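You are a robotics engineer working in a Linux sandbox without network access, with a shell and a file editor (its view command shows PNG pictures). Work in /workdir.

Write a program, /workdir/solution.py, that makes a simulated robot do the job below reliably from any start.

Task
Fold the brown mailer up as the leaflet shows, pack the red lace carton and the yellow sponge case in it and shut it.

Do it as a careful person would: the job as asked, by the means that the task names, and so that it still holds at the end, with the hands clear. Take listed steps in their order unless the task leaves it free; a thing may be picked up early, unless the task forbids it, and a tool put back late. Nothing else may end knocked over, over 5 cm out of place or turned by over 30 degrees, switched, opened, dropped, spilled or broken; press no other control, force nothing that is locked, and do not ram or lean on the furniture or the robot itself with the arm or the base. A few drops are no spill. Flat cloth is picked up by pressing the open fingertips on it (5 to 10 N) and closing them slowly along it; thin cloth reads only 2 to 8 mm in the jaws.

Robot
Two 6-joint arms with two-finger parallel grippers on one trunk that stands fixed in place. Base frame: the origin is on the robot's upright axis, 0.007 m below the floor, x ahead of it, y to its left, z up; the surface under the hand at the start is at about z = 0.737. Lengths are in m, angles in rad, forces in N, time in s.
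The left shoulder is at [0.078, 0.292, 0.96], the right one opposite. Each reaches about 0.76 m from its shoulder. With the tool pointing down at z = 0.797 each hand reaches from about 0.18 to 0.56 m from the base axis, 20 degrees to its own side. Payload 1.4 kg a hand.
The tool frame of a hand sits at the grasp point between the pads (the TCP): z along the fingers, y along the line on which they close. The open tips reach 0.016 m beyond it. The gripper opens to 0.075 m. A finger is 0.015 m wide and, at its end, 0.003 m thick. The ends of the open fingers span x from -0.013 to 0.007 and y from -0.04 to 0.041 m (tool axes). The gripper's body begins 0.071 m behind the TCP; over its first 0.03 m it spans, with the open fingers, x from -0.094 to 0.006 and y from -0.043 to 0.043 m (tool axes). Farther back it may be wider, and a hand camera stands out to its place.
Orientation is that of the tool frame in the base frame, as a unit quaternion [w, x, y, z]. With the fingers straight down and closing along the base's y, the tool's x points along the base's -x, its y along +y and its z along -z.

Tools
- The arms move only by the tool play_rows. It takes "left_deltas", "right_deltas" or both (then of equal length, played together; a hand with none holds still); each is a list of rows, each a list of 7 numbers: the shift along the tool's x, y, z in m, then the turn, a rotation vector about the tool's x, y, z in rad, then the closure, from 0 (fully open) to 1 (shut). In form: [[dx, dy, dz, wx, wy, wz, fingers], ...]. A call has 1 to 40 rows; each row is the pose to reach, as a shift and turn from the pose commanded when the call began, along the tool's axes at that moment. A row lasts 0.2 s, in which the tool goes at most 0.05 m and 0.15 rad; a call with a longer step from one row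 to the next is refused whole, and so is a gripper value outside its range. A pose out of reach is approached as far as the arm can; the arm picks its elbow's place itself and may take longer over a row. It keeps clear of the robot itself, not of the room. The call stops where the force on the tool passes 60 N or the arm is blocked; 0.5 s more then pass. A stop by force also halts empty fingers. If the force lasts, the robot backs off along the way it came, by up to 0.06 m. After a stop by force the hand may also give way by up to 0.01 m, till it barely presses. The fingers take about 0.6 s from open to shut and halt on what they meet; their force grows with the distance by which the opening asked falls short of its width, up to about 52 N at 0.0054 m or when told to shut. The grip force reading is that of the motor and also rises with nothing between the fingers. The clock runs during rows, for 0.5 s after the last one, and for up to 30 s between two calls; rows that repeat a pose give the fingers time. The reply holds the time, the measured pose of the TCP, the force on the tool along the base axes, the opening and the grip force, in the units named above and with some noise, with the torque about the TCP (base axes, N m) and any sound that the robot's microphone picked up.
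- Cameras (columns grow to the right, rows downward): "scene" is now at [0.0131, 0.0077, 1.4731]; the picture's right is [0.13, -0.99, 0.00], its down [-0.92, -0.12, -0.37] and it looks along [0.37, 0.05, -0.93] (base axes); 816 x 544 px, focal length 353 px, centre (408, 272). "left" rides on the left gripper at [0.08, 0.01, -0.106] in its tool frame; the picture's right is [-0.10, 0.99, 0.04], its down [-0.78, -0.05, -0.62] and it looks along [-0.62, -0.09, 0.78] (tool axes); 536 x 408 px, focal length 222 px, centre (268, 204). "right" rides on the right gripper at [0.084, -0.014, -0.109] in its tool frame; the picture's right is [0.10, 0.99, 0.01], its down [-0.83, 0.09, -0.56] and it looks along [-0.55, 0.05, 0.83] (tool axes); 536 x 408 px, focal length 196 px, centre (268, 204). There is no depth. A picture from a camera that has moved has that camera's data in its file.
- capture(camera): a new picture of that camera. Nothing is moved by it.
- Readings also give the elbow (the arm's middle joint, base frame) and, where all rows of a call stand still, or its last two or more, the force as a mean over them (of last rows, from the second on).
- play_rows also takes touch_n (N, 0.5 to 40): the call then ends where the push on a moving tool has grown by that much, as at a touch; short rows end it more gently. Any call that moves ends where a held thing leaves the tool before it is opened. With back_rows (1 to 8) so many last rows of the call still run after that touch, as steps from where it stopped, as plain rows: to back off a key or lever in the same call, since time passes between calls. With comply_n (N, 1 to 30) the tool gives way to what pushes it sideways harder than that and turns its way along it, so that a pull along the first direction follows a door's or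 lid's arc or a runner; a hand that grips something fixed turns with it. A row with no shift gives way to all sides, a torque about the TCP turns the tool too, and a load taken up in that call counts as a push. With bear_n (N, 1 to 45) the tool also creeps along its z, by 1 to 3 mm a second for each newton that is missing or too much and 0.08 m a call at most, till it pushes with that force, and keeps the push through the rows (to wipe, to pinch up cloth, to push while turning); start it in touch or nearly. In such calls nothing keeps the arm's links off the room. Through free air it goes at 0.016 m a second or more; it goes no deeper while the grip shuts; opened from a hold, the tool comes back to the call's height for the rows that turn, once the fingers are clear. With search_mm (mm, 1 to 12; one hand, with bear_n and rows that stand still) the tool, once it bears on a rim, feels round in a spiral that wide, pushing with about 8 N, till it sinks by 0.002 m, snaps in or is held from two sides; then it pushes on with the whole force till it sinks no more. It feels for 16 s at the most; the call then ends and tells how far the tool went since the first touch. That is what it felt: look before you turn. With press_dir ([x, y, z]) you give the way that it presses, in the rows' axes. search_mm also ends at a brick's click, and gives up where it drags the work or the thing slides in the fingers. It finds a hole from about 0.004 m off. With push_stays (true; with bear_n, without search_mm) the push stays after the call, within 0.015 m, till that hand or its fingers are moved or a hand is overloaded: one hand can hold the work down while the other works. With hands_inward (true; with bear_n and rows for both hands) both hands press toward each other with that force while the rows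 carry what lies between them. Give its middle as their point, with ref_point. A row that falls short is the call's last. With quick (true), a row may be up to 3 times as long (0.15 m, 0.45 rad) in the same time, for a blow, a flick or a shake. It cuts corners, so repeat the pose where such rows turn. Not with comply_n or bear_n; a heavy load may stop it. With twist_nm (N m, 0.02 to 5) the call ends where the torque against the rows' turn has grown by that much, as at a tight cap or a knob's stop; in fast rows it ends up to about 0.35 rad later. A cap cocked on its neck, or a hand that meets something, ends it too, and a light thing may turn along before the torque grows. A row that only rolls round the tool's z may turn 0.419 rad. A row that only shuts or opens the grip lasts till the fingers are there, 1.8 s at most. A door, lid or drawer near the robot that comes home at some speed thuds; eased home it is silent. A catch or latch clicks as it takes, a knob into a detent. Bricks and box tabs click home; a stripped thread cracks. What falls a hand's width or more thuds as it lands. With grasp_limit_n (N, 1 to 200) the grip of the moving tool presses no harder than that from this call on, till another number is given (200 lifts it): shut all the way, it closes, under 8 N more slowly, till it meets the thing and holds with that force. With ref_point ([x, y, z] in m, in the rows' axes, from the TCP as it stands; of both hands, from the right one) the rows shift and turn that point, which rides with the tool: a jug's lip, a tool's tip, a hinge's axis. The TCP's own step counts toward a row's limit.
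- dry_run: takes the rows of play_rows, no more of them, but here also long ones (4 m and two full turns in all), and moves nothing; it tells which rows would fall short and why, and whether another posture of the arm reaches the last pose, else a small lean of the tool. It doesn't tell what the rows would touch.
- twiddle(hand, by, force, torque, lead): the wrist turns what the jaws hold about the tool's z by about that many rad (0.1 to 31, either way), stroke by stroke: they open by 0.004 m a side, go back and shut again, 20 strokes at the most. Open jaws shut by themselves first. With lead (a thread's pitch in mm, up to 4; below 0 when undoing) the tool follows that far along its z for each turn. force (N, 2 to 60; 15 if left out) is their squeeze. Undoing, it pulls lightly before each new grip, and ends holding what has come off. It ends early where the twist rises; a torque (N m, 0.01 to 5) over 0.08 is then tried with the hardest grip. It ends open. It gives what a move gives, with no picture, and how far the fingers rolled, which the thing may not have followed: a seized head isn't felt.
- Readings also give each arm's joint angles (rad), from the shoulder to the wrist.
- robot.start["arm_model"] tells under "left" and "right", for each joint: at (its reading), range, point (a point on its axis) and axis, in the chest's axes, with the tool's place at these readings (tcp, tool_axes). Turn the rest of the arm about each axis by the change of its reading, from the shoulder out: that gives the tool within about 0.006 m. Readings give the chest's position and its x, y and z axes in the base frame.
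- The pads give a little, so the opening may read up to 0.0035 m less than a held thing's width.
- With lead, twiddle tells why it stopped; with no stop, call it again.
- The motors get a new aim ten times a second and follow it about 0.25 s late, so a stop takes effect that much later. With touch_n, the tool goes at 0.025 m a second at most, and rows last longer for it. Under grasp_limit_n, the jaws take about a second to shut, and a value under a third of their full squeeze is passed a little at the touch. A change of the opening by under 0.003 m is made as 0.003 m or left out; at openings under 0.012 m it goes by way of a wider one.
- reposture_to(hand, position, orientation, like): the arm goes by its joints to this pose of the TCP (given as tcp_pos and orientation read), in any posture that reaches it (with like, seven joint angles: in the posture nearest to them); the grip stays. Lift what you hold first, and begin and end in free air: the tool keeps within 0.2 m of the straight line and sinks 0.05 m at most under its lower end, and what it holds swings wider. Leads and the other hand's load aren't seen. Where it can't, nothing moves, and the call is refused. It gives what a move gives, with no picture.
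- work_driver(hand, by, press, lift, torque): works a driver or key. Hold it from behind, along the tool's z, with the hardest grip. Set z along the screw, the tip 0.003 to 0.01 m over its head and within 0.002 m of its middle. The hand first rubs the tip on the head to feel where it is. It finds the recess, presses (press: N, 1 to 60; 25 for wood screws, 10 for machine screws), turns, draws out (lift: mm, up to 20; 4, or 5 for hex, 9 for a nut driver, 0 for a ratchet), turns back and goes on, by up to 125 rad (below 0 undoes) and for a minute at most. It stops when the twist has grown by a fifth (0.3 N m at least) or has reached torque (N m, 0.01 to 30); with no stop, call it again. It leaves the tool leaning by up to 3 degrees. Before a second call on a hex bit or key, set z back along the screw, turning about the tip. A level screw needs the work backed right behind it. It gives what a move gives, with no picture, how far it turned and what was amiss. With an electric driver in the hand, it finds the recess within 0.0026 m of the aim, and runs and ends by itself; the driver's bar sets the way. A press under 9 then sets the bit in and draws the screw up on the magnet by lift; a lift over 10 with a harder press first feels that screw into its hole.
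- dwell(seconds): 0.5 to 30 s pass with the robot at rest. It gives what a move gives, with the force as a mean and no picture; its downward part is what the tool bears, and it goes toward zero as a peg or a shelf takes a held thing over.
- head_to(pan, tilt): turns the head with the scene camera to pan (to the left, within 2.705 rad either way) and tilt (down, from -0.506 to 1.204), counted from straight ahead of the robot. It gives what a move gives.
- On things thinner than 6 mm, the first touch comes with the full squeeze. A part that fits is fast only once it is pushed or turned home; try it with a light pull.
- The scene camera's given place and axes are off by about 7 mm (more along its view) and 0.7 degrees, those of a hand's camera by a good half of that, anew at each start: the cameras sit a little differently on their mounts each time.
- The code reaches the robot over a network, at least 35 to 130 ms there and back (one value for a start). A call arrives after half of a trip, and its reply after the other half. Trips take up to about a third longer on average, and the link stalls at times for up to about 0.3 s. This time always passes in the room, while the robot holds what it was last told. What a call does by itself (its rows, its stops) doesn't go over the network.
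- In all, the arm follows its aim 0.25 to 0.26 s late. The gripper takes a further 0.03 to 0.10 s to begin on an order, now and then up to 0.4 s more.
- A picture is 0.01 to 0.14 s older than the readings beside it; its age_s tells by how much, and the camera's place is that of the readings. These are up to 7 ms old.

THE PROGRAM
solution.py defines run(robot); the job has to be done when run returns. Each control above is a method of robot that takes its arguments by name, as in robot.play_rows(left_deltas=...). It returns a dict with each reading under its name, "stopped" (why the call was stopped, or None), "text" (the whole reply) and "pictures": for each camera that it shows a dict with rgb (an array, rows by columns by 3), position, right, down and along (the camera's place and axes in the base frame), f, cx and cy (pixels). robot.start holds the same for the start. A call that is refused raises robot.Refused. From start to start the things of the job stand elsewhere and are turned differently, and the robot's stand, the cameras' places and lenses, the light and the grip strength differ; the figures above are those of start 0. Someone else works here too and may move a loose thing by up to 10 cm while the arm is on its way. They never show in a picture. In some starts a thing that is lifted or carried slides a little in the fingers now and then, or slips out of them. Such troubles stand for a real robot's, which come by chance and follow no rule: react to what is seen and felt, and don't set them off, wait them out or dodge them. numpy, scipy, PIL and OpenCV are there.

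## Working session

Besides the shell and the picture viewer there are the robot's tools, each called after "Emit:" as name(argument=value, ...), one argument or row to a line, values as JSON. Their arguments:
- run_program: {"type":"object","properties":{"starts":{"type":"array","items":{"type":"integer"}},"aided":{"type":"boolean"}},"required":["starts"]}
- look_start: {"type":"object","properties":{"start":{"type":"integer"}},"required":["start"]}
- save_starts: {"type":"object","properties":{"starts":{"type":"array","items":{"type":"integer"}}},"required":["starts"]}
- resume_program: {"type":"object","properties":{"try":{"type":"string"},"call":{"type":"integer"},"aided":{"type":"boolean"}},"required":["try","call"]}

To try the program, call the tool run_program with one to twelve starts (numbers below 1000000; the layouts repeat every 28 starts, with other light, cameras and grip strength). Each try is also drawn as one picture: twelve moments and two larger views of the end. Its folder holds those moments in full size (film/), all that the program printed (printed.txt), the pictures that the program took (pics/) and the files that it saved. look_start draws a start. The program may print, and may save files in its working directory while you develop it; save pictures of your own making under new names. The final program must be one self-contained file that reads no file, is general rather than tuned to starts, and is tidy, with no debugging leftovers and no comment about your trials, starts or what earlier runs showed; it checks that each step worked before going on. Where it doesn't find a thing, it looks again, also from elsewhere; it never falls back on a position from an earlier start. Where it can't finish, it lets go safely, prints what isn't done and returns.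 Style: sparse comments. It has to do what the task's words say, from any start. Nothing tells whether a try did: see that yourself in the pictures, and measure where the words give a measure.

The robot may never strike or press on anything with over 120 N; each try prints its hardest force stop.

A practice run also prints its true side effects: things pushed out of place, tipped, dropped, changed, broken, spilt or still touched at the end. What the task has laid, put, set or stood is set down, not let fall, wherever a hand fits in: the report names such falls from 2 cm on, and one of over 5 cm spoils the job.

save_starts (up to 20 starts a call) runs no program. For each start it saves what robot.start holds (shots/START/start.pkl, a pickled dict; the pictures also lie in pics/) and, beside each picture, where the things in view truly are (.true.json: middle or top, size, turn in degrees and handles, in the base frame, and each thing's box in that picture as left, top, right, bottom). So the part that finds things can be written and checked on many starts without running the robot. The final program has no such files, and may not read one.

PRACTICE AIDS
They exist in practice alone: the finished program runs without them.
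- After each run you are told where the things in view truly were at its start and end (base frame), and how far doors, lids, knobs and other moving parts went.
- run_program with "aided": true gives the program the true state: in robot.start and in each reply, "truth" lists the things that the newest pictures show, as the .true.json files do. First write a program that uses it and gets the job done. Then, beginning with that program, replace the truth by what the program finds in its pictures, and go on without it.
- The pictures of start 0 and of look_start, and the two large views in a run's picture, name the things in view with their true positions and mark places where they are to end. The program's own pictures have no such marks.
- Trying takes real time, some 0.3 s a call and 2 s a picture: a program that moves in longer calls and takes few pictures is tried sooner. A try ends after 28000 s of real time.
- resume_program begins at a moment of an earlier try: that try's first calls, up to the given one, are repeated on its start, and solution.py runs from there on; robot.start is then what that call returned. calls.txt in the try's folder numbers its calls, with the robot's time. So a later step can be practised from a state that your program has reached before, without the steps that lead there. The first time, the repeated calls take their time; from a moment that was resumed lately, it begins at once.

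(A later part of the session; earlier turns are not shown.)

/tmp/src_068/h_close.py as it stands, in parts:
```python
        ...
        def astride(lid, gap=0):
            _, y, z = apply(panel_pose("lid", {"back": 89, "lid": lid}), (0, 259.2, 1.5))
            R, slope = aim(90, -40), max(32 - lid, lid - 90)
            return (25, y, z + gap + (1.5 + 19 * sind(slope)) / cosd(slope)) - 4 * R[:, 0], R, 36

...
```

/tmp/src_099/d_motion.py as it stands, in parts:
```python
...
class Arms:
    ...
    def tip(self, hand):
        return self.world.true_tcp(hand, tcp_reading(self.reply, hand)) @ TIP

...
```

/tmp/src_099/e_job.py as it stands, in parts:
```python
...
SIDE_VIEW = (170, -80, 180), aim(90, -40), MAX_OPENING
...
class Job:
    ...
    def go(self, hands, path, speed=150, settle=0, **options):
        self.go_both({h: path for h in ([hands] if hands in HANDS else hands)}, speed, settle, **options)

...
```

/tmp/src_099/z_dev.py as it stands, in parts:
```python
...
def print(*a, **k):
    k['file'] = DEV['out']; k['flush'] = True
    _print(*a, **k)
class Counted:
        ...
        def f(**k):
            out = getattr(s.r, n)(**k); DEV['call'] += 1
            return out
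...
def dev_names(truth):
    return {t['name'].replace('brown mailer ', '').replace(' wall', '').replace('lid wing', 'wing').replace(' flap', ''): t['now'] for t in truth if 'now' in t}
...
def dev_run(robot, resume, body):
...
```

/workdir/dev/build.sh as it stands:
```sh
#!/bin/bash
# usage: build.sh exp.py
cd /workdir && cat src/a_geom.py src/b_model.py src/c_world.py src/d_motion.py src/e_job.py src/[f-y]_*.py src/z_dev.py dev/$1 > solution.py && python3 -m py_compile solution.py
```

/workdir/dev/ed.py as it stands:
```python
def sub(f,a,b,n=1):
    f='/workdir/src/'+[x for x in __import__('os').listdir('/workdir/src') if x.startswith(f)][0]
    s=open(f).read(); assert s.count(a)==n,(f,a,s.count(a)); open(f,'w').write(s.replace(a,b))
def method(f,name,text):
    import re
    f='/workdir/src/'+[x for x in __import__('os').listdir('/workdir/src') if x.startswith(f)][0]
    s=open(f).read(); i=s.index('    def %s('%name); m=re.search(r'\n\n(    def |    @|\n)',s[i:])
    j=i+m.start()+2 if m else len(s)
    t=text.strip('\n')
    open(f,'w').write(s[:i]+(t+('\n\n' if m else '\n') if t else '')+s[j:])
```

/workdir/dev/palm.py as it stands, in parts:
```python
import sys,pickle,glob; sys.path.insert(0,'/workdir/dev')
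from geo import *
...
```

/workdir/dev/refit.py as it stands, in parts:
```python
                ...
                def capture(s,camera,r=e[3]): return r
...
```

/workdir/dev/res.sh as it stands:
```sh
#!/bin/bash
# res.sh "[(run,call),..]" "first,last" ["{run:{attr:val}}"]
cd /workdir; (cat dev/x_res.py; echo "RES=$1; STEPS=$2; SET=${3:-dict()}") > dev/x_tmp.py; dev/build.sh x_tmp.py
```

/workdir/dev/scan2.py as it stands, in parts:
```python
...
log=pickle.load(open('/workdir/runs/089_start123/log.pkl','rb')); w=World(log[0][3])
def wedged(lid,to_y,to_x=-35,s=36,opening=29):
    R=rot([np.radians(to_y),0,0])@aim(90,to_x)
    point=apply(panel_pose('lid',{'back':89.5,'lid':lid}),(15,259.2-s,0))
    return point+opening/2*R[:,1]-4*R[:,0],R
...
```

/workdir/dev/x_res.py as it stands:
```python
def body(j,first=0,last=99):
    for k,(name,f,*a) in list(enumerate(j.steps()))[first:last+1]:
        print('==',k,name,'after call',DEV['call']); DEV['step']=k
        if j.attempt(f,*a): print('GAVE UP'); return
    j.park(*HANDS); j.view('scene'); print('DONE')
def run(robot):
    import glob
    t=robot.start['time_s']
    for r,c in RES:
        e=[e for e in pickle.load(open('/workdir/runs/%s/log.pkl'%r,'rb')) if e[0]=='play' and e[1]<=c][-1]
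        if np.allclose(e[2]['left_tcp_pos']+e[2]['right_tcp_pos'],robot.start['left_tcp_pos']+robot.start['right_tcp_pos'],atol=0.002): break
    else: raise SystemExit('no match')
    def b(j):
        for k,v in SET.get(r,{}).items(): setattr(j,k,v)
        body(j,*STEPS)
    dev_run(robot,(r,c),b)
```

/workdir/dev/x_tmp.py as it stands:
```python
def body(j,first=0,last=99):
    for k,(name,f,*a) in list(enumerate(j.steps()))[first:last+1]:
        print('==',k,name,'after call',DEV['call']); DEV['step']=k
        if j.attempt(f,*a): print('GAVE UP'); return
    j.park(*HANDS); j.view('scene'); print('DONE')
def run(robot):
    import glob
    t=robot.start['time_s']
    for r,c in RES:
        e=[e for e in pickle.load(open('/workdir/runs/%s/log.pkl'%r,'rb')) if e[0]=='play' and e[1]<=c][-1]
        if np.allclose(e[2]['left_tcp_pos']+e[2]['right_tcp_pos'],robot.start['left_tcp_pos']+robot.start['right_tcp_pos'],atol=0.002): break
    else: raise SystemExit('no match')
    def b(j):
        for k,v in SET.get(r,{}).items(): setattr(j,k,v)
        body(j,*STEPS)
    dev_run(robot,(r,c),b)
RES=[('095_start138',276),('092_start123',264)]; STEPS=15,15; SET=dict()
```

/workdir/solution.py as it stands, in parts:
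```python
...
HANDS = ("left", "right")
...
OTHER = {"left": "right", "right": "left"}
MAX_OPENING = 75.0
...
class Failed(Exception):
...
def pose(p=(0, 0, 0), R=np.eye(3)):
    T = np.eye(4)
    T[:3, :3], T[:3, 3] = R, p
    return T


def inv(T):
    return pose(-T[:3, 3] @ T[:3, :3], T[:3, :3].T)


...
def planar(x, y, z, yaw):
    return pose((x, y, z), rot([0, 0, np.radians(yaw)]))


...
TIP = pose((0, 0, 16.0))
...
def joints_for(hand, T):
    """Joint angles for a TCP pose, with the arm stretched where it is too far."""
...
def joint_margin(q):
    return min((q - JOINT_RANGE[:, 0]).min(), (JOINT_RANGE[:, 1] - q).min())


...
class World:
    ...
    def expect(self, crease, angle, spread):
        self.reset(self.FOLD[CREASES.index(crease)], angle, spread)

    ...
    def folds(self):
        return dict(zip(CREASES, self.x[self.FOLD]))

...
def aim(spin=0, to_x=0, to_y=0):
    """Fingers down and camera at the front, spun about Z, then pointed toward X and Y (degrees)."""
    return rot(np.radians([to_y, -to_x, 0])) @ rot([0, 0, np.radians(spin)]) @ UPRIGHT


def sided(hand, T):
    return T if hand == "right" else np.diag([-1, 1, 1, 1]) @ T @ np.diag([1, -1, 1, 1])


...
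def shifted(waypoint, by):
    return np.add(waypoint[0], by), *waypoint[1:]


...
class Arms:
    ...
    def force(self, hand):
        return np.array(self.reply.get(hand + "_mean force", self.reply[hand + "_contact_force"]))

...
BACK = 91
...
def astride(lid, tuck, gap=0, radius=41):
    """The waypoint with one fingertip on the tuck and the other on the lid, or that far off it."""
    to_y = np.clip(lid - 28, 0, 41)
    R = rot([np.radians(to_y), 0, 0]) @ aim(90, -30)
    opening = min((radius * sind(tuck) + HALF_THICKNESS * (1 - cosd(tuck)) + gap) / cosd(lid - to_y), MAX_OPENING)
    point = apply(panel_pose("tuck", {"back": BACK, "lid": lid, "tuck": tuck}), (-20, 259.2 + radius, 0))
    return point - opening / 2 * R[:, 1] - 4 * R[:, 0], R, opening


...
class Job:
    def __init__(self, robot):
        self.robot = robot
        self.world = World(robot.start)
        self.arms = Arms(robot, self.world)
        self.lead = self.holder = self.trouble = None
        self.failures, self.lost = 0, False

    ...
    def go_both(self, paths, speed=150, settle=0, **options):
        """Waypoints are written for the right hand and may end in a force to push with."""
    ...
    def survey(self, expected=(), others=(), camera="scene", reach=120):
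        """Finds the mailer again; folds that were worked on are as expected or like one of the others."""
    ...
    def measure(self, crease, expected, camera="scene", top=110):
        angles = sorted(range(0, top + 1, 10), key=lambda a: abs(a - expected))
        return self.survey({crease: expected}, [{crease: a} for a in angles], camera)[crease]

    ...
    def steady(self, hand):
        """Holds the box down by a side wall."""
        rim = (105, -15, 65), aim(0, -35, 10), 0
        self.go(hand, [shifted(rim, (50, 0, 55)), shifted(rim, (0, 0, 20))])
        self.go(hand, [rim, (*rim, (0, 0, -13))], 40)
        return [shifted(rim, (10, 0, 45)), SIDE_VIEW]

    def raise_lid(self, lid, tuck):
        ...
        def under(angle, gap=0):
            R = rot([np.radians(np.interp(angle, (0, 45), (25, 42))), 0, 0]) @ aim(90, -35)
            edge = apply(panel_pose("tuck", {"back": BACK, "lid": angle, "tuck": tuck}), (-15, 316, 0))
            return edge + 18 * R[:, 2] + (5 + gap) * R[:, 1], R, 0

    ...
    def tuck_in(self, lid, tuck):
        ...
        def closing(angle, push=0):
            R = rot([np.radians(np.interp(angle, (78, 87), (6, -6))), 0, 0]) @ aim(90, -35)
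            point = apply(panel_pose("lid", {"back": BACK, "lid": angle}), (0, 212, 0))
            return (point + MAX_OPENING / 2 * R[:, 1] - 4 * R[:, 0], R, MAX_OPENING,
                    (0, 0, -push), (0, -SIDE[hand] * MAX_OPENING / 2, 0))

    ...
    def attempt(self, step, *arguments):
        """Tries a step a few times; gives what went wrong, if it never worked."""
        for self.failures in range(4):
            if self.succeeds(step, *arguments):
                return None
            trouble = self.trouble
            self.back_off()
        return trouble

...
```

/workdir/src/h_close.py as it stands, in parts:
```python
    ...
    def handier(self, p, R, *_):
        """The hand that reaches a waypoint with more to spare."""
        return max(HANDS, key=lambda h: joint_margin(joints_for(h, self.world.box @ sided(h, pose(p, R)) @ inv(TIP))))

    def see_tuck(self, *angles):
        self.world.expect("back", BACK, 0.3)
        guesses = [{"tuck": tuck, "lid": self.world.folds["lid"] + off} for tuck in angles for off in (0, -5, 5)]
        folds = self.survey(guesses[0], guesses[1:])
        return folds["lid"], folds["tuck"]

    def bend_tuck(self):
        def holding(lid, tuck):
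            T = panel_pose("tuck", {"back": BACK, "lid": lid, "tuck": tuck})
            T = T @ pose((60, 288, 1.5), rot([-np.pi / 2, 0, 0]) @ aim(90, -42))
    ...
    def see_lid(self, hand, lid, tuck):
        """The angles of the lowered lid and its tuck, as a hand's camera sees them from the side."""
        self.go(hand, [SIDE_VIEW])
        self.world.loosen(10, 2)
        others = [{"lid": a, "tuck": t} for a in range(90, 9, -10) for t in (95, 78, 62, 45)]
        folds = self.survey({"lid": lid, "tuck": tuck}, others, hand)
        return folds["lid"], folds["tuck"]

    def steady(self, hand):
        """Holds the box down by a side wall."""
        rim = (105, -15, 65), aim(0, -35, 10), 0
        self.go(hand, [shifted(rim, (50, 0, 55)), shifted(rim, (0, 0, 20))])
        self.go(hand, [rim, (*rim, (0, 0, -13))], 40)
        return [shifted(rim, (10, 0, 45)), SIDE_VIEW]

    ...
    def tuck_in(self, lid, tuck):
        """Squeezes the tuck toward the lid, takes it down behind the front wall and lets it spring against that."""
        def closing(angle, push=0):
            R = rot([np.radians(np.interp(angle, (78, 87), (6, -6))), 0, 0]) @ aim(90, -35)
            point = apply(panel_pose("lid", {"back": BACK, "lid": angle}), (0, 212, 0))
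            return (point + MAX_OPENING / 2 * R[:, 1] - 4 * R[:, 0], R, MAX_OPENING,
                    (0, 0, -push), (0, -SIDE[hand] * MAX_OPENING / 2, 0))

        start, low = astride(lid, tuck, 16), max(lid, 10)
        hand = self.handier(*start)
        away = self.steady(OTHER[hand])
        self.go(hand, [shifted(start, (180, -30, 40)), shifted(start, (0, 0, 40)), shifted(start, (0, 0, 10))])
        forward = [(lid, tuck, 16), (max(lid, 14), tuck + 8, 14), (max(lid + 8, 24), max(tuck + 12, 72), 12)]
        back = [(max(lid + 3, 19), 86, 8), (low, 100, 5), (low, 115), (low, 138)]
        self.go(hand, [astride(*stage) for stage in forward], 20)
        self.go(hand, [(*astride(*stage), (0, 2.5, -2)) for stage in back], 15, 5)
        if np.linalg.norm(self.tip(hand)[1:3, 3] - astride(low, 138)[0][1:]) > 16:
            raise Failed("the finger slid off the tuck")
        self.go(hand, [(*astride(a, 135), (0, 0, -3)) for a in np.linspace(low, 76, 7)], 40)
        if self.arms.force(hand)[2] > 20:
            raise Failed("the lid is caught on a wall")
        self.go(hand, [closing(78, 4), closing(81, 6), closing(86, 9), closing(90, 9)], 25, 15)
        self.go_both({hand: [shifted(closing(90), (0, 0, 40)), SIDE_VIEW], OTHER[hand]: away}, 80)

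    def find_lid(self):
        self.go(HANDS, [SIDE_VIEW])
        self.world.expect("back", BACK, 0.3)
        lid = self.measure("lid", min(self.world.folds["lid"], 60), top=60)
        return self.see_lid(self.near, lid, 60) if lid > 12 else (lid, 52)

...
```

View /workdir/pics/a.jpg

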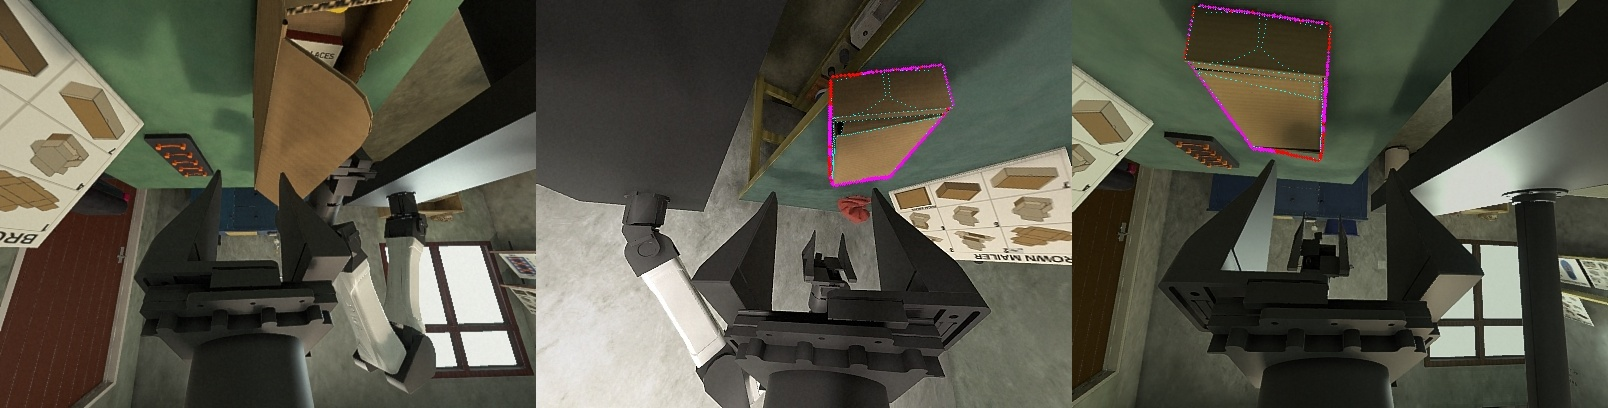

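```bash
cd /workdir && cat > dev/x_g.py <<'EOF'
def run(robot):
    def b(j):
        def rep(t):
            r=j.robot.capture(camera='scene'); f=dev_names(r['truth']); print('REP',t,r['time_s'] if 'time_s' in r else '',f.get('lid'),f.get('tuck'))
        for _ in range(2): j.robot.dwell(seconds=30)
        rep('held')
        T=j.tip('right')
        j.go('right',[(T[:3,3],T[:3,:3],75),(T[:3,3]+(0,0,70),T[:3,:3],75),SIDE_VIEW],80)
        rep('released')
        for s in (5,10,30): j.robot.dwell(seconds=s); rep(s)
    dev_run(robot,('099_start147',267),b)
EOF
dev/build.sh x_g.py
```

```text
(no output)
```

Emit:
resume_program(
  try="099_start147",
  call=267,
  aided=true,
)

```text
start 147: the program ran to its end; ended at 710 s after 11 calls; force stops 0; side effects: mailer left roll is still touched; picture: runs/100_start147/film.png
truly, at the start (base frame, m): brown mailer middle [0.429, -0.084, 0.738], turned -71.0 degrees; red lace carton middle [0.473, 0.277, 0.745], turned 106.0 degrees; brown mailer inside top [0.432, -0.083, 0.739], turned -71.0 degrees; yellow sponge case middle [0.464, -0.451, 0.745], turned 84.0 degrees; brown mailer right front ear middle [0.38, -0.243, 0.738], turned to -0.0 degrees (shut 90.0, open 0.0); brown mailer front wall middle [0.336, -0.116, 0.738], turned to 0.0 degrees (shut 90.0, open 0.0); brown mailer right outer wall middle [0.473, -0.217, 0.738], turned to 0.0 degrees (shut 90.0, open 0.0); brown mailer right wall top middle [0.484, -0.25, 0.738], turned to 0.0 degrees (shut 90.0, open 0.0); brown mailer right inner wall middle [0.495, -0.283, 0.738], turned to 0.0 degrees (shut 90.0, open 0.0); brown mailer left front ear middle [0.294, 0.013, 0.738], turned to -0.0 degrees (shut 90.0, open 0.0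); brown mailer right back ear middle [0.563, -0.182, 0.738], turned to 0.0 degrees (shut 90.0, open 0.0); brown mailer back wall middle [0.522, -0.053, 0.738], turned to -0.0 degrees (shut 90.0, open 0.0); brown mailer left outer wall middle [0.384, 0.048, 0.738], turned to 0.0 degrees (shut 90.0, open 0.0); brown mailer left wall top middle [0.373, 0.081, 0.738], turned to 0.0 degrees (shut 90.0, open 0.0); brown mailer left back ear middle [0.477, 0.074, 0.738], turned to 0.0 degrees (shut 90.0, open 0.0); brown mailer left inner wall middle [0.362, 0.114, 0.738], turned to 0.0 degrees (shut 90.0, open 0.0)
truly, at the end (base frame, m): brown mailer middle [0.41, -0.063, 0.738], turned -94.0 degrees; red lace carton middle [0.422, -0.025, 0.748], turned 176.0 degrees; brown mailer inside top [0.414, -0.063, 0.739], turned -94.0 degrees; brown mailer left wall top middle [0.417, 0.042, 0.801], turned to 92.8 degrees (shut 90.0, open 0.0); brown mailer left lid wing middle [0.413, 0.034, 0.788], turned to 88.8 degrees (shut 90.0, open 0.0); brown mailer left outer wall middle [0.418, 0.045, 0.77], turned to 89.6 degrees (shut 90.0, open 0.0); brown mailer left inner wall middle [0.417, 0.038, 0.769], turned to 86.6 degrees (shut 90.0, open 0.0); brown mailer left front ear middle [0.38, 0.044, 0.768], turned to 89.6 degrees (shut 90.0, open 0.0); brown mailer left back ear middle [0.453, 0.039, 0.768], turned to 89.6 degrees (shut 90.0, open 0.0); brown mailer lid middle [0.411, -0.063, 0.811], turned to 79.9 degrees (shut 90.0, open 0.0); brown mailer tuck flap middle [0.347, -0.058, 0.794], turned to 97.7 degrees (shut 90.0, open 0.0); brown mailer front wall middle [0.343, -0.058, 0.769], turned to 89.2 degrees (shut 90.0, open 0.0); brown mailer back wall middle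 [0.475, -0.068, 0.769], turned to 90.8 degrees (shut 90.0, open 0.0); brown mailer right wall top middle [0.402, -0.168, 0.801], turned to 91.4 degrees (shut 90.0, open 0.0); brown mailer right lid wing middle [0.398, -0.16, 0.788], turned to 88.8 degrees (shut 90.0, open 0.0); brown mailer right front ear middle [0.365, -0.165, 0.768], turned to 89.6 degrees (shut 90.0, open 0.0)
truly, parts that move: brown mailer right front ear turns from 90 (shut) to 0 (open) degrees: -0 at the start, -25.6 to 149.2 on the way, 89.6 at the end; brown mailer front wall turns from 90 (shut) to 0 (open) degrees: 0 at the start, 0 to 145.6 on the way, 89.2 at the end; brown mailer right outer wall turns from 90 (shut) to 0 (open) degrees: 0 at the start, 0 to 90 on the way, 89.6 at the end; brown mailer right wall top turns from 90 (shut) to 0 (open) degrees: 0 at the start, 0 to 98.7 on the way, 91.4 at the end; brown mailer right inner wall turns from 90 (shut) to 0 (open) degrees: 0 at the start, 0 to 111.1 on the way, 87.9 at the end; brown mailer left front ear turns from 90 (shut) to 0 (open) degrees: -0 at the start, -25.6 to 147 on the way, 89.6 at the end; brown mailer right back ear turns from 90 (shut) to 0 (open) degrees: 0 at the start, 0 to 148.7 on the way, 89.6 at the end; brown mailer back wall turns from 90 (shut) to 0 (open) degrees: -0 at the start, -2.1 to 91.2 on the way, 90.8 at the end
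```

```bash
cd /workdir && grep "REP\|Error" runs/100_start147/log.txt; for s in 140 142 143 144 145 147; do grep -o "[LR]wing=[0-9]*" <(grep TRUE runs/099_start$s/log.txt | grep "tuck=5" | tail -1) | tr '\n' ' '; echo $s; done
```

```text
REP held  90.8 88.8
REP released  80.1 97.7
REP 5  80.0 97.7
REP 10  80.0 97.7
REP 30  79.9 97.7
Lwing=88 Rwing=87 140
Lwing=89 Rwing=90 142
Lwing=90 Rwing=90 143
Lwing=85 Rwing=82 144
Lwing=84 Rwing=86 145
Lwing=86 Rwing=84 147
```

```bash
cd /workdir && cat > /tmp/e.py <<'EOF'
import sys; sys.path.insert(0,'/workdir/dev')
from ed import *
s=open('/workdir/src/h_close.py').read()
a=s.index("        start, low = astride"); b=s.index("    def find_lid")
s=s[:a]+'''        above = shifted(astride(lid, tuck, MAX_OPENING), (0, 0, 45))
        hand = self.handier(*above)
        away = self.steady(OTHER[hand])
        self.go(hand, [shifted(above, (180, -30, 0)), shifted(above, (40, 0, 0))])
        self.world.expect("tuck", tuck, 1)
        lid = self.survey({"lid": lid}, camera=hand)["lid"]
        start, low = astride(lid, tuck, 16), max(lid, 10)
        self.go(hand, [shifted(start, (0, 0, 35)), shifted(start, (0, 0, 8))], 80)
        forward = [(lid, tuck, 16), (max(lid, 14), tuck + 8, 14), (max(lid + 8, 24), max(tuck + 14, 72), 12)]
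        back = [(max(lid + 3, 19), 88, 8), (low, 100, 5), (low, 110), (low, 120)]
        self.go(hand, [astride(*stage) for stage in forward], 20)
        self.tuck = max(tuck, 62)
        self.go(hand, [(*astride(*stage), (0, 2.5, -2)) for stage in back], 15)
        if np.linalg.norm(self.tip(hand)[1:3, 3] - astride(*back[-1])[0][1:]) > 16:
            raise Failed("the finger slid off the tuck")
        self.go(hand, [(*astride(a, 121, radius=39), (0, 1.5, -3)) for a in np.linspace(low + 10, 77, 7)], 50)
        if self.arms.force(hand)[2] > 20:
            raise Failed("the lid is caught on a wall")
        self.go(hand, [closing(78, 4), closing(81, 6), closing(86, 9), closing(90, 9)], 25)
        self.robot.dwell(seconds=20)
        self.go_both({hand: [shifted(closing(90), (0, 0, 40)), SIDE_VIEW], OTHER[hand]: away}, 80)

'''+s[b:]
s=s.replace('''        self.world.expect("back", BACK, 0.3)
        lid = self.measure("lid", min(self.world.folds["lid"], 60), top=60)
        return self.see_lid(self.near, lid, 60) if lid > 12 else (lid, 52)
''','''        self.world.expect("back", BACK, 0.3)
        self.world.expect("tuck", self.tuck, 1)
        lid = self.measure("lid", min(self.world.folds["lid"], 60), top=60)
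        if lid > 22:
            lid, tuck = self.see_lid(self.near, lid, self.tuck)
            self.tuck = np.clip(tuck, 42, 72)
        return lid, self.tuck
''')
open('/workdir/src/h_close.py','w').write(s)
sub('e','self.failures, self.lost = 0, False','self.failures, self.lost, self.tuck = 0, False, 52')
EOF
python3 /tmp/e.py; grep "== 15" runs/099_start14[167]/log.txt; dev/res.sh "[('099_start147',258),('099_start146',262),('099_start141',309),('089_start138',261),('089_start123',249)]" 15,15; sed -i 's/for self.failures in range(4)/for self.failures in range(1)/' solution.py
```

```text
runs/099_start141/log.txt:== 15 shut the lid after call 309
runs/099_start146/log.txt:== 15 shut the lid after call 262
runs/099_start147/log.txt:== 15 shut the lid after call 258
```

Emit:
resume_program(
  try="099_start147",
  call=258,
  aided=true,
)

```text
start 147: the program ran to its end; ended at 635 s after 24 calls; force stops 0; side effects: none; picture: runs/101_start147/film.png
truly, at the start (base frame, m): brown mailer middle [0.429, -0.084, 0.738], turned -71.0 degrees; red lace carton middle [0.473, 0.277, 0.745], turned 106.0 degrees; brown mailer inside top [0.432, -0.083, 0.739], turned -71.0 degrees; yellow sponge case middle [0.464, -0.451, 0.745], turned 84.0 degrees; brown mailer right front ear middle [0.38, -0.243, 0.738], turned to -0.0 degrees (shut 90.0, open 0.0); brown mailer front wall middle [0.336, -0.116, 0.738], turned to 0.0 degrees (shut 90.0, open 0.0); brown mailer right outer wall middle [0.473, -0.217, 0.738], turned to 0.0 degrees (shut 90.0, open 0.0); brown mailer right wall top middle [0.484, -0.25, 0.738], turned to 0.0 degrees (shut 90.0, open 0.0); brown mailer right inner wall middle [0.495, -0.283, 0.738], turned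 to 0.0 degrees (shut 90.0, open 0.0); brown mailer left front ear middle [0.294, 0.013, 0.738], turned to -0.0 degrees (shut 90.0, open 0.0); brown mailer right back ear middle [0.563, -0.182, 0.738], turned to 0.0 degrees (shut 90.0, open 0.0); brown mailer back wall middle [0.522, -0.053, 0.738], turned to -0.0 degrees (shut 90.0, open 0.0); brown mailer left outer wall middle [0.384, 0.048, 0.738], turned to 0.0 degrees (shut 90.0, open 0.0); brown mailer left wall top middle [0.373, 0.081, 0.738], turned to 0.0 degrees (shut 90.0, open 0.0); brown mailer left back ear middle [0.477, 0.074, 0.738], turned to 0.0 degrees (shut 90.0, open 0.0); brown mailer left inner wall middle [0.362, 0.114, 0.738], turned to 0.0 degrees (shut 90.0, open 0.0)
truly, at the end (base frame, m): brown mailer middle [0.424, -0.06, 0.738], turned -101.0 degrees; red lace carton middle [0.441, -0.024, 0.748], turned 169.0 degrees; brown mailer inside top [0.428, -0.06, 0.739], turned -101.0 degrees; yellow sponge case middle [0.431, -0.105, 0.748], turned 168.0 degrees; brown mailer right wall top middle [0.405, -0.163, 0.801], turned to 91.5 degrees (shut 90.0, open 0.0); brown mailer right outer wall middle [0.404, -0.166, 0.769], turned to 89.6 degrees (shut 90.0, open 0.0); brown mailer right inner wall middle [0.405, -0.159, 0.77], turned to 87.9 degrees (shut 90.0, open 0.0); brown mailer right lid wing middle [0.406, -0.155, 0.775], turned to 89.1 degrees (shut 90.0, open 0.0); brown mailer lid middle [0.425, -0.06, 0.798], turned to 90.9 degrees (shut 90.0, open 0.0); brown mailer front wall middle [0.359, -0.047, 0.769], turned to 89.3 degrees (shut 90.0, open 0.0); brown mailer tuck flap middle [0.362, -0.048, 0.768], turned to 88.6 degrees (shut 90.0, open 0.0); brown mailer left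 wall top middle [0.444, 0.044, 0.801], turned to 91.9 degrees (shut 90.0, open 0.0); brown mailer back wall middle [0.489, -0.072, 0.769], turned to 91.1 degrees (shut 90.0, open 0.0); brown mailer left outer wall middle [0.445, 0.047, 0.769], turned to 89.6 degrees (shut 90.0, open 0.0); brown mailer left inner wall middle [0.443, 0.04, 0.77], turned to 87.4 degrees (shut 90.0, open 0.0); brown mailer left lid wing middle [0.442, 0.036, 0.775], turned to 89.1 degrees (shut 90.0, open 0.0)
truly, parts that move: brown mailer right front ear turns from 90 (shut) to 0 (open) degrees: -0 at the start, -25.6 to 149.2 on the way, 89.6 at the end; brown mailer front wall turns from 90 (shut) to 0 (open) degrees: 0 at the start, 0 to 145.6 on the way, 89.3 at the end; brown mailer right outer wall turns from 90 (shut) to 0 (open) degrees: 0 at the start, 0 to 90.4 on the way, 89.6 at the end; brown mailer right wall top turns from 90 (shut) to 0 (open) degrees: 0 at the start, 0 to 98.7 on the way, 91.5 at the end; brown mailer right inner wall turns from 90 (shut) to 0 (open) degrees: 0 at the start, 0 to 111.1 on the way, 87.9 at the end; brown mailer left front ear turns from 90 (shut) to 0 (open) degrees: -0 at the start, -25.6 to 147 on the way, 89.6 at the end; brown mailer right back ear turns from 90 (shut) to 0 (open) degrees: 0 at the start, 0 to 148.7 on the way, 89.6 at the end; brown mailer back wall turns from 90 (shut) to 0 (open) degrees: -0 at the start, -2.1 to 91.2 on the way, 91.1 at the end
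```

Emit:
resume_program(
  try="099_start146",
  call=262,
  aided=true,
)

```text
start 146: the program ran to its end; ended at 614 s after 24 calls; force stops 0; side effects: none; picture: runs/102_start146/film.png
truly, at the start (base frame, m): brown mailer middle [0.342, 0.086, 0.727], turned -87.0 degrees; red lace carton middle [0.283, 0.425, 0.735], turned -29.0 degrees; brown mailer inside top [0.346, 0.086, 0.729], turned -87.0 degrees; yellow sponge case middle [0.356, -0.25, 0.735], turned -2.0 degrees; brown mailer right front ear middle [0.253, -0.054, 0.727], turned to -0.0 degrees (shut 90.0, open 0.0); brown mailer right outer wall middle [0.35, -0.054, 0.727], turned to 0.0 degrees (shut 90.0, open 0.0); brown mailer right wall top middle [0.352, -0.088, 0.727], turned to 0.0 degrees (shut 90.0, open 0.0); brown mailer front wall middle [0.244, 0.08, 0.727], turned to 0.0 degrees (shut 90.0, open 0.0); brown mailer right inner wall middle [0.354, -0.123, 0.727], turned to 0.0 degrees (shut 90.0, open 0.0); brown mailer left front ear middle [0.237, 0.215, 0.727], turned to -0.0 degrees (shut 90.0, open 0.0); brown mailer left outer wall middle [0.334, 0.226, 0.727], turned to 0.0 degrees (shut 90.0, open 0.0); brown mailer left wall top middle [0.332, 0.261, 0.727], turned to 0.0 degrees (shut 90.0, open 0.0); brown mailer left inner wall middle [0.33, 0.295, 0.727], turned to 0.0 degrees (shut 90.0, open 0.0); brown mailer right back ear middle [0.447, -0.043, 0.727], turned to 0.0 degrees (shut 90.0, open 0.0); brown mailer left back ear middle [0.43, 0.227, 0.727], turned to 0.0 degrees (shut 90.0, open 0.0); brown mailer back wall middle [0.44, 0.092, 0.727], turned to -0.0 degrees (shut 90.0, open 0.0)
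truly, at the end (base frame, m): brown mailer left wall top middle [0.437, 0.146, 0.79], turned to 90.9 degrees (shut 90.0, open 0.0); brown mailer left outer wall middle [0.437, 0.15, 0.759], turned to 89.6 degrees (shut 90.0, open 0.0); brown mailer left lid wing middle [0.437, 0.139, 0.764], turned to 89.1 degrees (shut 90.0, open 0.0); brown mailer left inner wall middle [0.437, 0.143, 0.759], turned to 88.4 degrees (shut 90.0, open 0.0); lace stud middle [0.598, 0.441, 0.742], turned -86.0 degrees; lace stud middle [0.592, 0.525, 0.742], turned -86.0 degrees; lace holder middle [0.626, 0.486, 0.733], turned -86.0 degrees; brown mailer right wall top middle [0.437, -0.064, 0.79], turned to 90.2 degrees (shut 90.0, open 0.0); brown mailer front wall middle [0.37, 0.041, 0.758], turned to 89.2 degrees (shut 90.0, open 0.0); brown mailer lid middle [0.437, 0.041, 0.788], turned to 90.8 degrees (shut 90.0, open 0.0); brown mailer right outer wall middle [0.437, -0.067, 0.759], turned to 89.6 degrees (shut 90.0, open 0.0); brown mailer right inner wall middle [0.437, -0.06, 0.759], turned to 89.1 degrees (shut 90.0, open 0.0); brown mailer right lid wing middle [0.436, -0.056, 0.764], turned to 89.1 degrees (shut 90.0, open 0.0)
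truly, parts that move: brown mailer right front ear turns from 90 (shut) to 0 (open) degrees: -0 at the start, -27.9 to 147.7 on the way, 89.6 at the end; brown mailer right outer wall turns from 90 (shut) to 0 (open) degrees: 0 at the start, -0.1 to 90.4 on the way, 89.6 at the end; brown mailer right wall top turns from 90 (shut) to 0 (open) degrees: 0 at the start, 0 to 99.3 on the way, 90.2 at the end; brown mailer front wall turns from 90 (shut) to 0 (open) degrees: 0 at the start, 0 to 146.8 on the way, 89.2 at the end; brown mailer right inner wall turns from 90 (shut) to 0 (open) degrees: 0 at the start, 0 to 109.5 on the way, 89.1 at the end; brown mailer left front ear turns from 90 (shut) to 0 (open) degrees: -0 at the start, -27.9 to 148.1 on the way, 89.6 at the end; brown mailer left outer wall turns from 90 (shut) to 0 (open) degrees: 0 at the start, 0 to 90.4 on the way, 89.6 at the end; brown mailer left wall top turns from 90 (shut) to 0 (open) degrees: 0 at the start, 0 to 99.4 on the way, 90.9 at the end
```

```bash
cd /workdir && dev/tk 101_start147 265 272 7; dev/tk 102_start146 269 276 7
```

```text
265 L [23,55,231] e[1,1,-1] F[-5,-6,-1] w49 lid=2 tuck=51 B413,-54,-93
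266 L [22,0,180] e[-2,2,-1] F[3,6,4] w58 lid=28 tuck=67 B412,-54,-93
267 L [26,24,167] e[4,-11,1] F[3,2,6] w38 lid=22 tuck=115 B430,-58,-100
268 L [21,-24,83] e[1,12,17] F[-4,-4,14] w44 lid=73 tuck=103 B442,-67,-105
269 L [3,-55,69] e[10,6,8] F[-2,-2,9] w75 lid=91 tuck=89 B429,-58,-100
271 L [-170,-80,178] e[0,0,-2] F[0,3,0] w75 R [169,-80,180] e[-1,0,0] F[0,4,1] w75  B425,-60,-101
   pic scene  B425,-60,-101
  seen 2 left 180 of 251 [418.3 -66.5 734.5 -94. ]  tuck=52 
  seen 3 scene 328 of 344 [ 434.5  -65.7  734.4 -100.8]  lid=87 tuck=92 
  seen 4 scene 330 of 344 [ 434.3  -65.9  734.3 -100.7]  lid=87 tuck=92 
  seen 5 right 396 of 449 [ 431.8  -62.4  735.1 -101.5]  lid=85 tuck=92 
  seen 6 scene 361 of 373 [ 432.7  -65.2  735.2 -100.6]  lid=89 tuck=86 
  seen 7 right 394 of 434 [ 432.2  -63.2  735.3 -101.3]  lid=85 tuck=92 
DONE
269 L [23,49,233] e[0,-2,4] F[5,9,4] w48 lid=2 tuck=50 B432,44,-88
270 L [24,0,187] e[1,2,7] F[1,3,3] w57 lid=19 tuck=74 B432,44,-88
271 L [22,27,175] e[0,-7,8] F[1,-2,5] w38 lid=8 tuck=114 B432,44,-88
272 L [25,-34,76] e[5,2,10] F[-3,-5,6] w44 lid=76 tuck=120 B442,43,-90
273 L [10,-50,73] e[16,11,10] F[2,3,2] w75 lid=88 tuck=91 B440,44,-90
275 L [-170,-79,180] e[0,1,0] F[0,2,-2] w75 R [169,-79,180] e[-1,1,0] F[-1,-1,-2] w75  B438,40,-90
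   pic scene  B438,40,-90
  seen 1 scene 314 of 383 [427.4  49.  725.1 -86.7]  lid=2 tuck=52 
  seen 2 left 217 of 252 [434.6  50.  725.4 -86.6]  lid=2 tuck=52 
  seen 3 scene 311 of 339 [433.1  45.3 725.4 -89.2]  lid=88 tuck=92 
  seen 4 left 427 of 459 [433.8  45.2 725.3 -88.3]  lid=83 tuck=93 
  seen 5 scene 346 of 373 [432.2  46.9 725.4 -89.3]  lid=89 tuck=86 
  seen 6 left 411 of 464 [433.8  48.3 725.4 -88.2]  lid=83 tuck=92 
DONE
```

```bash
cd /workdir && cat > /tmp/e.py <<'EOF'
import sys; sys.path.insert(0,'/workdir/dev')
from ed import *
sub('e','(-20, 259.2 + radius, 0)','(-68, 259.2 + radius, 0)')
sub('h','(0, 212, 0)','(-60, 212, 0)')
sub('h','(6, -6))), 0, 0]) @ aim(90, -35)','(6, -6))), 0, 0]) @ aim(90, -32)')
sub('h','rim = (105, -15, 65), aim(0, -35, 10), 0','rim = (105, -15, 65), aim(0, -40, 10), 0')
sub('h','(0, 0, -13)','(0, 0, -17)')
sub('h','shifted(above, (180, -30, 0)), shifted(above, (40, 0, 0))','shifted(above, (230, -30, 0)), shifted(above, (90, 0, 0))')
sub('h','(low, 110), (low, 120)','(low, 110), (low, 117)')
sub('h','astride(a, 121, radius=39), (0, 1.5, -3)','astride(a, 118, radius=39), (0, 2, -3)')
sub('h','(-15, 316, 0)','(-25, 316, 0)')
EOF
python3 /tmp/e.py;  dev/res.sh "[('099_start147',258),('099_start146',262),('099_start141',309),('089_start138',261),('089_start123',249)]" 15,15; sed -i 's/for self.failures in range(4)/for self.failures in range(1)/' solution.py; python3 - <<'EOF'
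exec(open('/workdir/dev/scan2.py').read().split("def wedged")[0].replace('0[78]*','0[789]*'))
def mg(h,pl,p,R,*_): return joint_margin(joints_for(h,planar(*pl)@sided(h,pose(p,R))@inv(TIP)))
for n,wp in (('above',shifted(astride(0,52,75),(0,0,45))),('st',astride(0,52,16)),('sq',astride(10,117)),('end',astride(77,118)),('rim',((105,-15,65),aim(0,-40,10)))):
    out=[]
    for pl in places:
        h=max(HANDS,key=lambda h:mg(h,pl,*shifted(astride(0,52,75),(0,0,45))))
        out.append((mg(h,pl,*wp),mg(OTHER[h],pl,*wp)))
    print(n,np.round(np.percentile(np.array(out),[0,10,50],axis=0).T,2).tolist())
EOF
```

```text
33 [385 -78 724 -98] [455  53 739 -76]
above [[-0.21, -0.21, -0.21], [-0.21, -0.21, -0.21]]
st [[-0.21, -0.21, -0.21], [-0.21, -0.21, -0.21]]
sq [[-0.21, -0.21, 0.41], [-0.21, 0.23, 0.47]]
end [[0.64, 0.85, 0.96], [0.71, 0.75, 0.89]]
rim [[0.8, 0.86, 0.9], [0.83, 0.86, 0.88]]
```

Emit:
resume_program(
  try="099_start147",
  call=258,
  aided=true,
)

```text
start 147: the program ran to its end; ended at 637 s after 24 calls; force stops 0; side effects: none; picture: runs/103_start147/film.png
truly, at the start (base frame, m): brown mailer middle [0.429, -0.084, 0.738], turned -71.0 degrees; red lace carton middle [0.473, 0.277, 0.745], turned 106.0 degrees; brown mailer inside top [0.432, -0.083, 0.739], turned -71.0 degrees; yellow sponge case middle [0.464, -0.451, 0.745], turned 84.0 degrees; brown mailer right front ear middle [0.38, -0.243, 0.738], turned to -0.0 degrees (shut 90.0, open 0.0); brown mailer front wall middle [0.336, -0.116, 0.738], turned to 0.0 degrees (shut 90.0, open 0.0); brown mailer right outer wall middle [0.473, -0.217, 0.738], turned to 0.0 degrees (shut 90.0, open 0.0); brown mailer right wall top middle [0.484, -0.25,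 0.738], turned to 0.0 degrees (shut 90.0, open 0.0); brown mailer right inner wall middle [0.495, -0.283, 0.738], turned to 0.0 degrees (shut 90.0, open 0.0); brown mailer left front ear middle [0.294, 0.013, 0.738], turned to -0.0 degrees (shut 90.0, open 0.0); brown mailer right back ear middle [0.563, -0.182, 0.738], turned to 0.0 degrees (shut 90.0, open 0.0); brown mailer back wall middle [0.522, -0.053, 0.738], turned to -0.0 degrees (shut 90.0, open 0.0); brown mailer left outer wall middle [0.384, 0.048, 0.738], turned to 0.0 degrees (shut 90.0, open 0.0); brown mailer left wall top middle [0.373, 0.081, 0.738], turned to 0.0 degrees (shut 90.0, open 0.0); brown mailer left back ear middle [0.477, 0.074, 0.738], turned to 0.0 degrees (shut 90.0, open 0.0); brown mailer left inner wall middle [0.362, 0.114, 0.738], turned to 0.0 degrees (shut 90.0, open 0.0)
truly, at the end (base frame, m): brown mailer middle [0.395, -0.049, 0.738], turned -89.0 degrees; red lace carton middle [0.403, -0.009, 0.748], turned -179.0 degrees; brown mailer inside top [0.399, -0.049, 0.739], turned -89.0 degrees; yellow sponge case middle [0.411, -0.09, 0.748], turned 180.0 degrees; brown mailer right wall top middle [0.396, -0.154, 0.801], turned to 93.2 degrees (shut 90.0, open 0.0); brown mailer right outer wall middle [0.396, -0.157, 0.769], turned to 89.6 degrees (shut 90.0, open 0.0); brown mailer right lid wing middle [0.396, -0.146, 0.775], turned to 89.0 degrees (shut 90.0, open 0.0); brown mailer right inner wall middle [0.396, -0.15, 0.769], turned to 86.1 degrees (shut 90.0, open 0.0); brown mailer left wall top middle [0.393, 0.056, 0.801], turned to 91.9 degrees (shut 90.0, open 0.0); brown mailer lid middle [0.395, -0.049, 0.798], turned to 90.9 degrees (shut 90.0, open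 0.0); brown mailer front wall middle [0.328, -0.05, 0.769], turned to 89.2 degrees (shut 90.0, open 0.0); brown mailer tuck flap middle [0.331, -0.05, 0.768], turned to 88.7 degrees (shut 90.0, open 0.0); brown mailer left outer wall middle [0.393, 0.06, 0.769], turned to 89.6 degrees (shut 90.0, open 0.0); brown mailer left inner wall middle [0.393, 0.053, 0.77], turned to 87.4 degrees (shut 90.0, open 0.0); brown mailer left lid wing middle [0.393, 0.049, 0.775], turned to 89.1 degrees (shut 90.0, open 0.0); brown mailer back wall middle [0.461, -0.048, 0.769], turned to 91.2 degrees (shut 90.0, open 0.0)
truly, parts that move: brown mailer right front ear turns from 90 (shut) to 0 (open) degrees: -0 at the start, -0 to -0 on the way, -0 at the end; brown mailer front wall turns from 90 (shut) to 0 (open) degrees: 0 at the start, 0 to 91.1 on the way, 89.2 at the end; brown mailer right outer wall turns from 90 (shut) to 0 (open) degrees: 0 at the start, 0 to 90.4 on the way, 89.6 at the end; brown mailer right wall top turns from 90 (shut) to 0 (open) degrees: 0 at the start, 0 to 94 on the way, 93.2 at the end; brown mailer right inner wall turns from 90 (shut) to 0 (open) degrees: 0 at the start, 0 to 87.9 on the way, 86.1 at the end; brown mailer left front ear turns from 90 (shut) to 0 (open) degrees: -0 at the start, -0 to -0 on the way, -0 at the end; brown mailer right back ear turns from 90 (shut) to 0 (open) degrees: 0 at the start, 0 to 0 on the way, 0 at the end; brown mailer back wall turns from 90 (shut) to 0 (open) degrees: -0 at the start, -0 to 91.2 on the way, 91.2 at the end
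```

Emit:
resume_program(
  try="089_start138",
  call=261,
  aided=true,
)

```text
start 138: the program ran to its end; ended at 630 s after 24 calls; force stops 0; side effects: none; picture: runs/104_start138/film.png
truly, at the start (base frame, m): brown mailer middle [0.359, -0.021, 0.725], turned -50.0 degrees; red lace carton middle [0.343, 0.351, 0.732], turned -39.0 degrees; brown mailer inside top [0.362, -0.019, 0.726], turned -50.0 degrees; yellow sponge case middle [0.404, -0.387, 0.732], turned -86.0 degrees; brown mailer right front ear middle [0.372, -0.187, 0.725], turned to -0.0 degrees (shut 90.0, open 0.0); brown mailer right outer wall middle [0.449, -0.128, 0.725], turned to 0.0 degrees (shut 90.0, open 0.0); brown mailer left back ear middle [0.346, 0.144, 0.725], turned to 0.0 degrees (shut 90.0, open 0.0); brown mailer front wall middle [0.284, -0.084, 0.725], turned to 0.0 degrees (shut 90.0, open 0.0); brown mailer right wall top middle [0.472, -0.155, 0.725], turned to 0.0 degrees (shut 90.0, open 0.0); brown mailer left outer wall middle [0.268, 0.086, 0.725], turned to 0.0 degrees (shut 90.0, open 0.0); brown mailer left wall top middle [0.246, 0.112, 0.725], turned to 0.0 degrees (shut 90.0, open 0.0); brown mailer left inner wall middle [0.224, 0.139, 0.725], turned to 0.0 degrees (shut 90.0, open 0.0); brown mailer right inner wall middle [0.494, -0.181, 0.725], turned to 0.0 degrees (shut 90.0, open 0.0); brown mailer left lid wing middle [0.431, 0.197, 0.725], turned to 0.0 degrees (shut 90.0, open 0.0); brown mailer back wall middle [0.434, 0.042, 0.725], turned to -0.0 degrees (shut 90.0, open 0.0); brown mailer left front ear middle [0.198, 0.019, 0.725], turned to -0.0 degrees (shut 90.0, open 0.0)
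truly, at the end (base frame, m): brown mailer middle [0.416, -0.003, 0.725], turned -91.0 degrees; red lace carton middle [0.426, 0.039, 0.735], turned 0.0 degrees; brown mailer right wall top middle [0.414, -0.108, 0.788], turned to 93.0 degrees (shut 90.0, open 0.0); brown mailer left wall top middle [0.417, 0.102, 0.788], turned to 91.3 degrees (shut 90.0, open 0.0); brown mailer right outer wall middle [0.414, -0.112, 0.757], turned to 89.6 degrees (shut 90.0, open 0.0); brown mailer right inner wall middle [0.415, -0.104, 0.757], turned to 86.3 degrees (shut 90.0, open 0.0); brown mailer right lid wing middle [0.414, -0.1, 0.762], turned to 89.0 degrees (shut 90.0, open 0.0); brown mailer left outer wall middle [0.417, 0.105, 0.757], turned to 89.6 degrees (shut 90.0, open 0.0); brown mailer left inner wall middle [0.417, 0.098, 0.757], turned to 88.1 degrees (shut 90.0, open 0.0); lace holder middle [0.649, 0.378, 0.73], turned -85.0 degrees; brown mailer lid middle [0.416, -0.003, 0.786], turned to 90.8 degrees (shut 90.0, open 0.0); brown mailer front wall middle [0.349, -0.002, 0.756], turned to 89.2 degrees (shut 90.0, open 0.0); brown mailer tuck flap middle [0.352, -0.002, 0.755], turned to 88.8 degrees (shut 90.0, open 0.0)
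truly, parts that move: brown mailer right front ear turns from 90 (shut) to 0 (open) degrees: -0 at the start, -0 to 90 on the way, 90 at the end; brown mailer right outer wall turns from 90 (shut) to 0 (open) degrees: 0 at the start, 0 to 90.4 on the way, 89.6 at the end; brown mailer left back ear turns from 90 (shut) to 0 (open) degrees: 0 at the start, 0 to 0 on the way, 0 at the end; brown mailer front wall turns from 90 (shut) to 0 (open) degrees: 0 at the start, 0 to 90.3 on the way, 89.2 at the end; brown mailer right wall top turns from 90 (shut) to 0 (open) degrees: 0 at the start, 0 to 94.1 on the way, 93 at the end; brown mailer left outer wall turns from 90 (shut) to 0 (open) degrees: 0 at the start, 0 to 89.6 on the way, 89.6 at the end; brown mailer left wall top turns from 90 (shut) to 0 (open) degrees: 0 at the start, 0 to 91.3 on the way, 91.3 at the end; brown mailer left inner wall turns from 90 (shut) to 0 (open) degrees: 0 at the start, 0 to 88.1 on the way, 88.1 at the end
```

```bash
cd /workdir && dev/tk 103_start147 262 271 1; dev/tk 104_start138 265 274 1
```

```text
262 R [105,-16,64] e[-17,2,19] F[0,0,16] w0 lid=2 tuck=51 B413,-54,-93
263 L [-18,61,266] e[2,-4,-3] F[-3,-6,-2] w75 lid=2 tuck=51 B413,-54,-93
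   pic left lid=2 tuck=51 B413,-54,-93
265 L [71,47,231] e[1,1,0] F[4,8,3] w49 lid=1 tuck=53 B413,-54,-93
266 L [74,-2,183] e[3,0,2] F[-3,-5,0] w58 lid=25 tuck=74 B413,-54,-93
267 L [73,25,173] e[5,-8,4] F[0,-1,7] w40 lid=16 tuck=123 B413,-54,-93
268 L [70,-31,79] e[3,5,13] F[-5,-4,11] w46 lid=74 tuck=115 B424,-57,-95
269 L [66,-46,69] e[12,15,9] F[-2,-2,7] w75 lid=91 tuck=89 B408,-51,-93
271 L [-168,-80,177] e[2,0,-3] F[2,-1,-1] w75 R [169,-79,179] e[-1,1,-1] F[-1,-3,-3] w75 lid=91 tuck=89 B395,-49,-89
DONE
265 R [104,-17,63] e[-18,1,19] F[3,-1,18] w0 lid=-1 tuck=52 B418,0,-91
266 L [-18,71,267] e[0,1,0] F[3,6,2] w75 lid=-1 tuck=52 B418,0,-91
   pic left lid=-1 tuck=52 B418,0,-91
268 L [71,51,228] e[0,0,-1] F[7,10,3] w49 lid=1 tuck=54 B418,0,-91
269 L [74,-1,182] e[2,1,2] F[2,2,3] w55 lid=24 tuck=76 B418,1,-91
270 L [71,25,172] e[1,-9,4] F[-3,-5,4] w41 lid=14 tuck=116 B418,1,-91
271 L [76,-24,85] e[9,12,19] F[-1,-1,4] w47 lid=63 tuck=134 B418,1,-91
272 L [64,-51,71] e[10,10,9] F[-4,-2,9] w75 lid=91 tuck=89 B418,1,-91
274 L [-169,-80,179] e[1,0,-1] F[2,-5,-2] w75 R [170,-80,179] e[0,0,-1] F[-1,0,-1] w75 lid=91 tuck=89 B416,-3,-91
DONE
```

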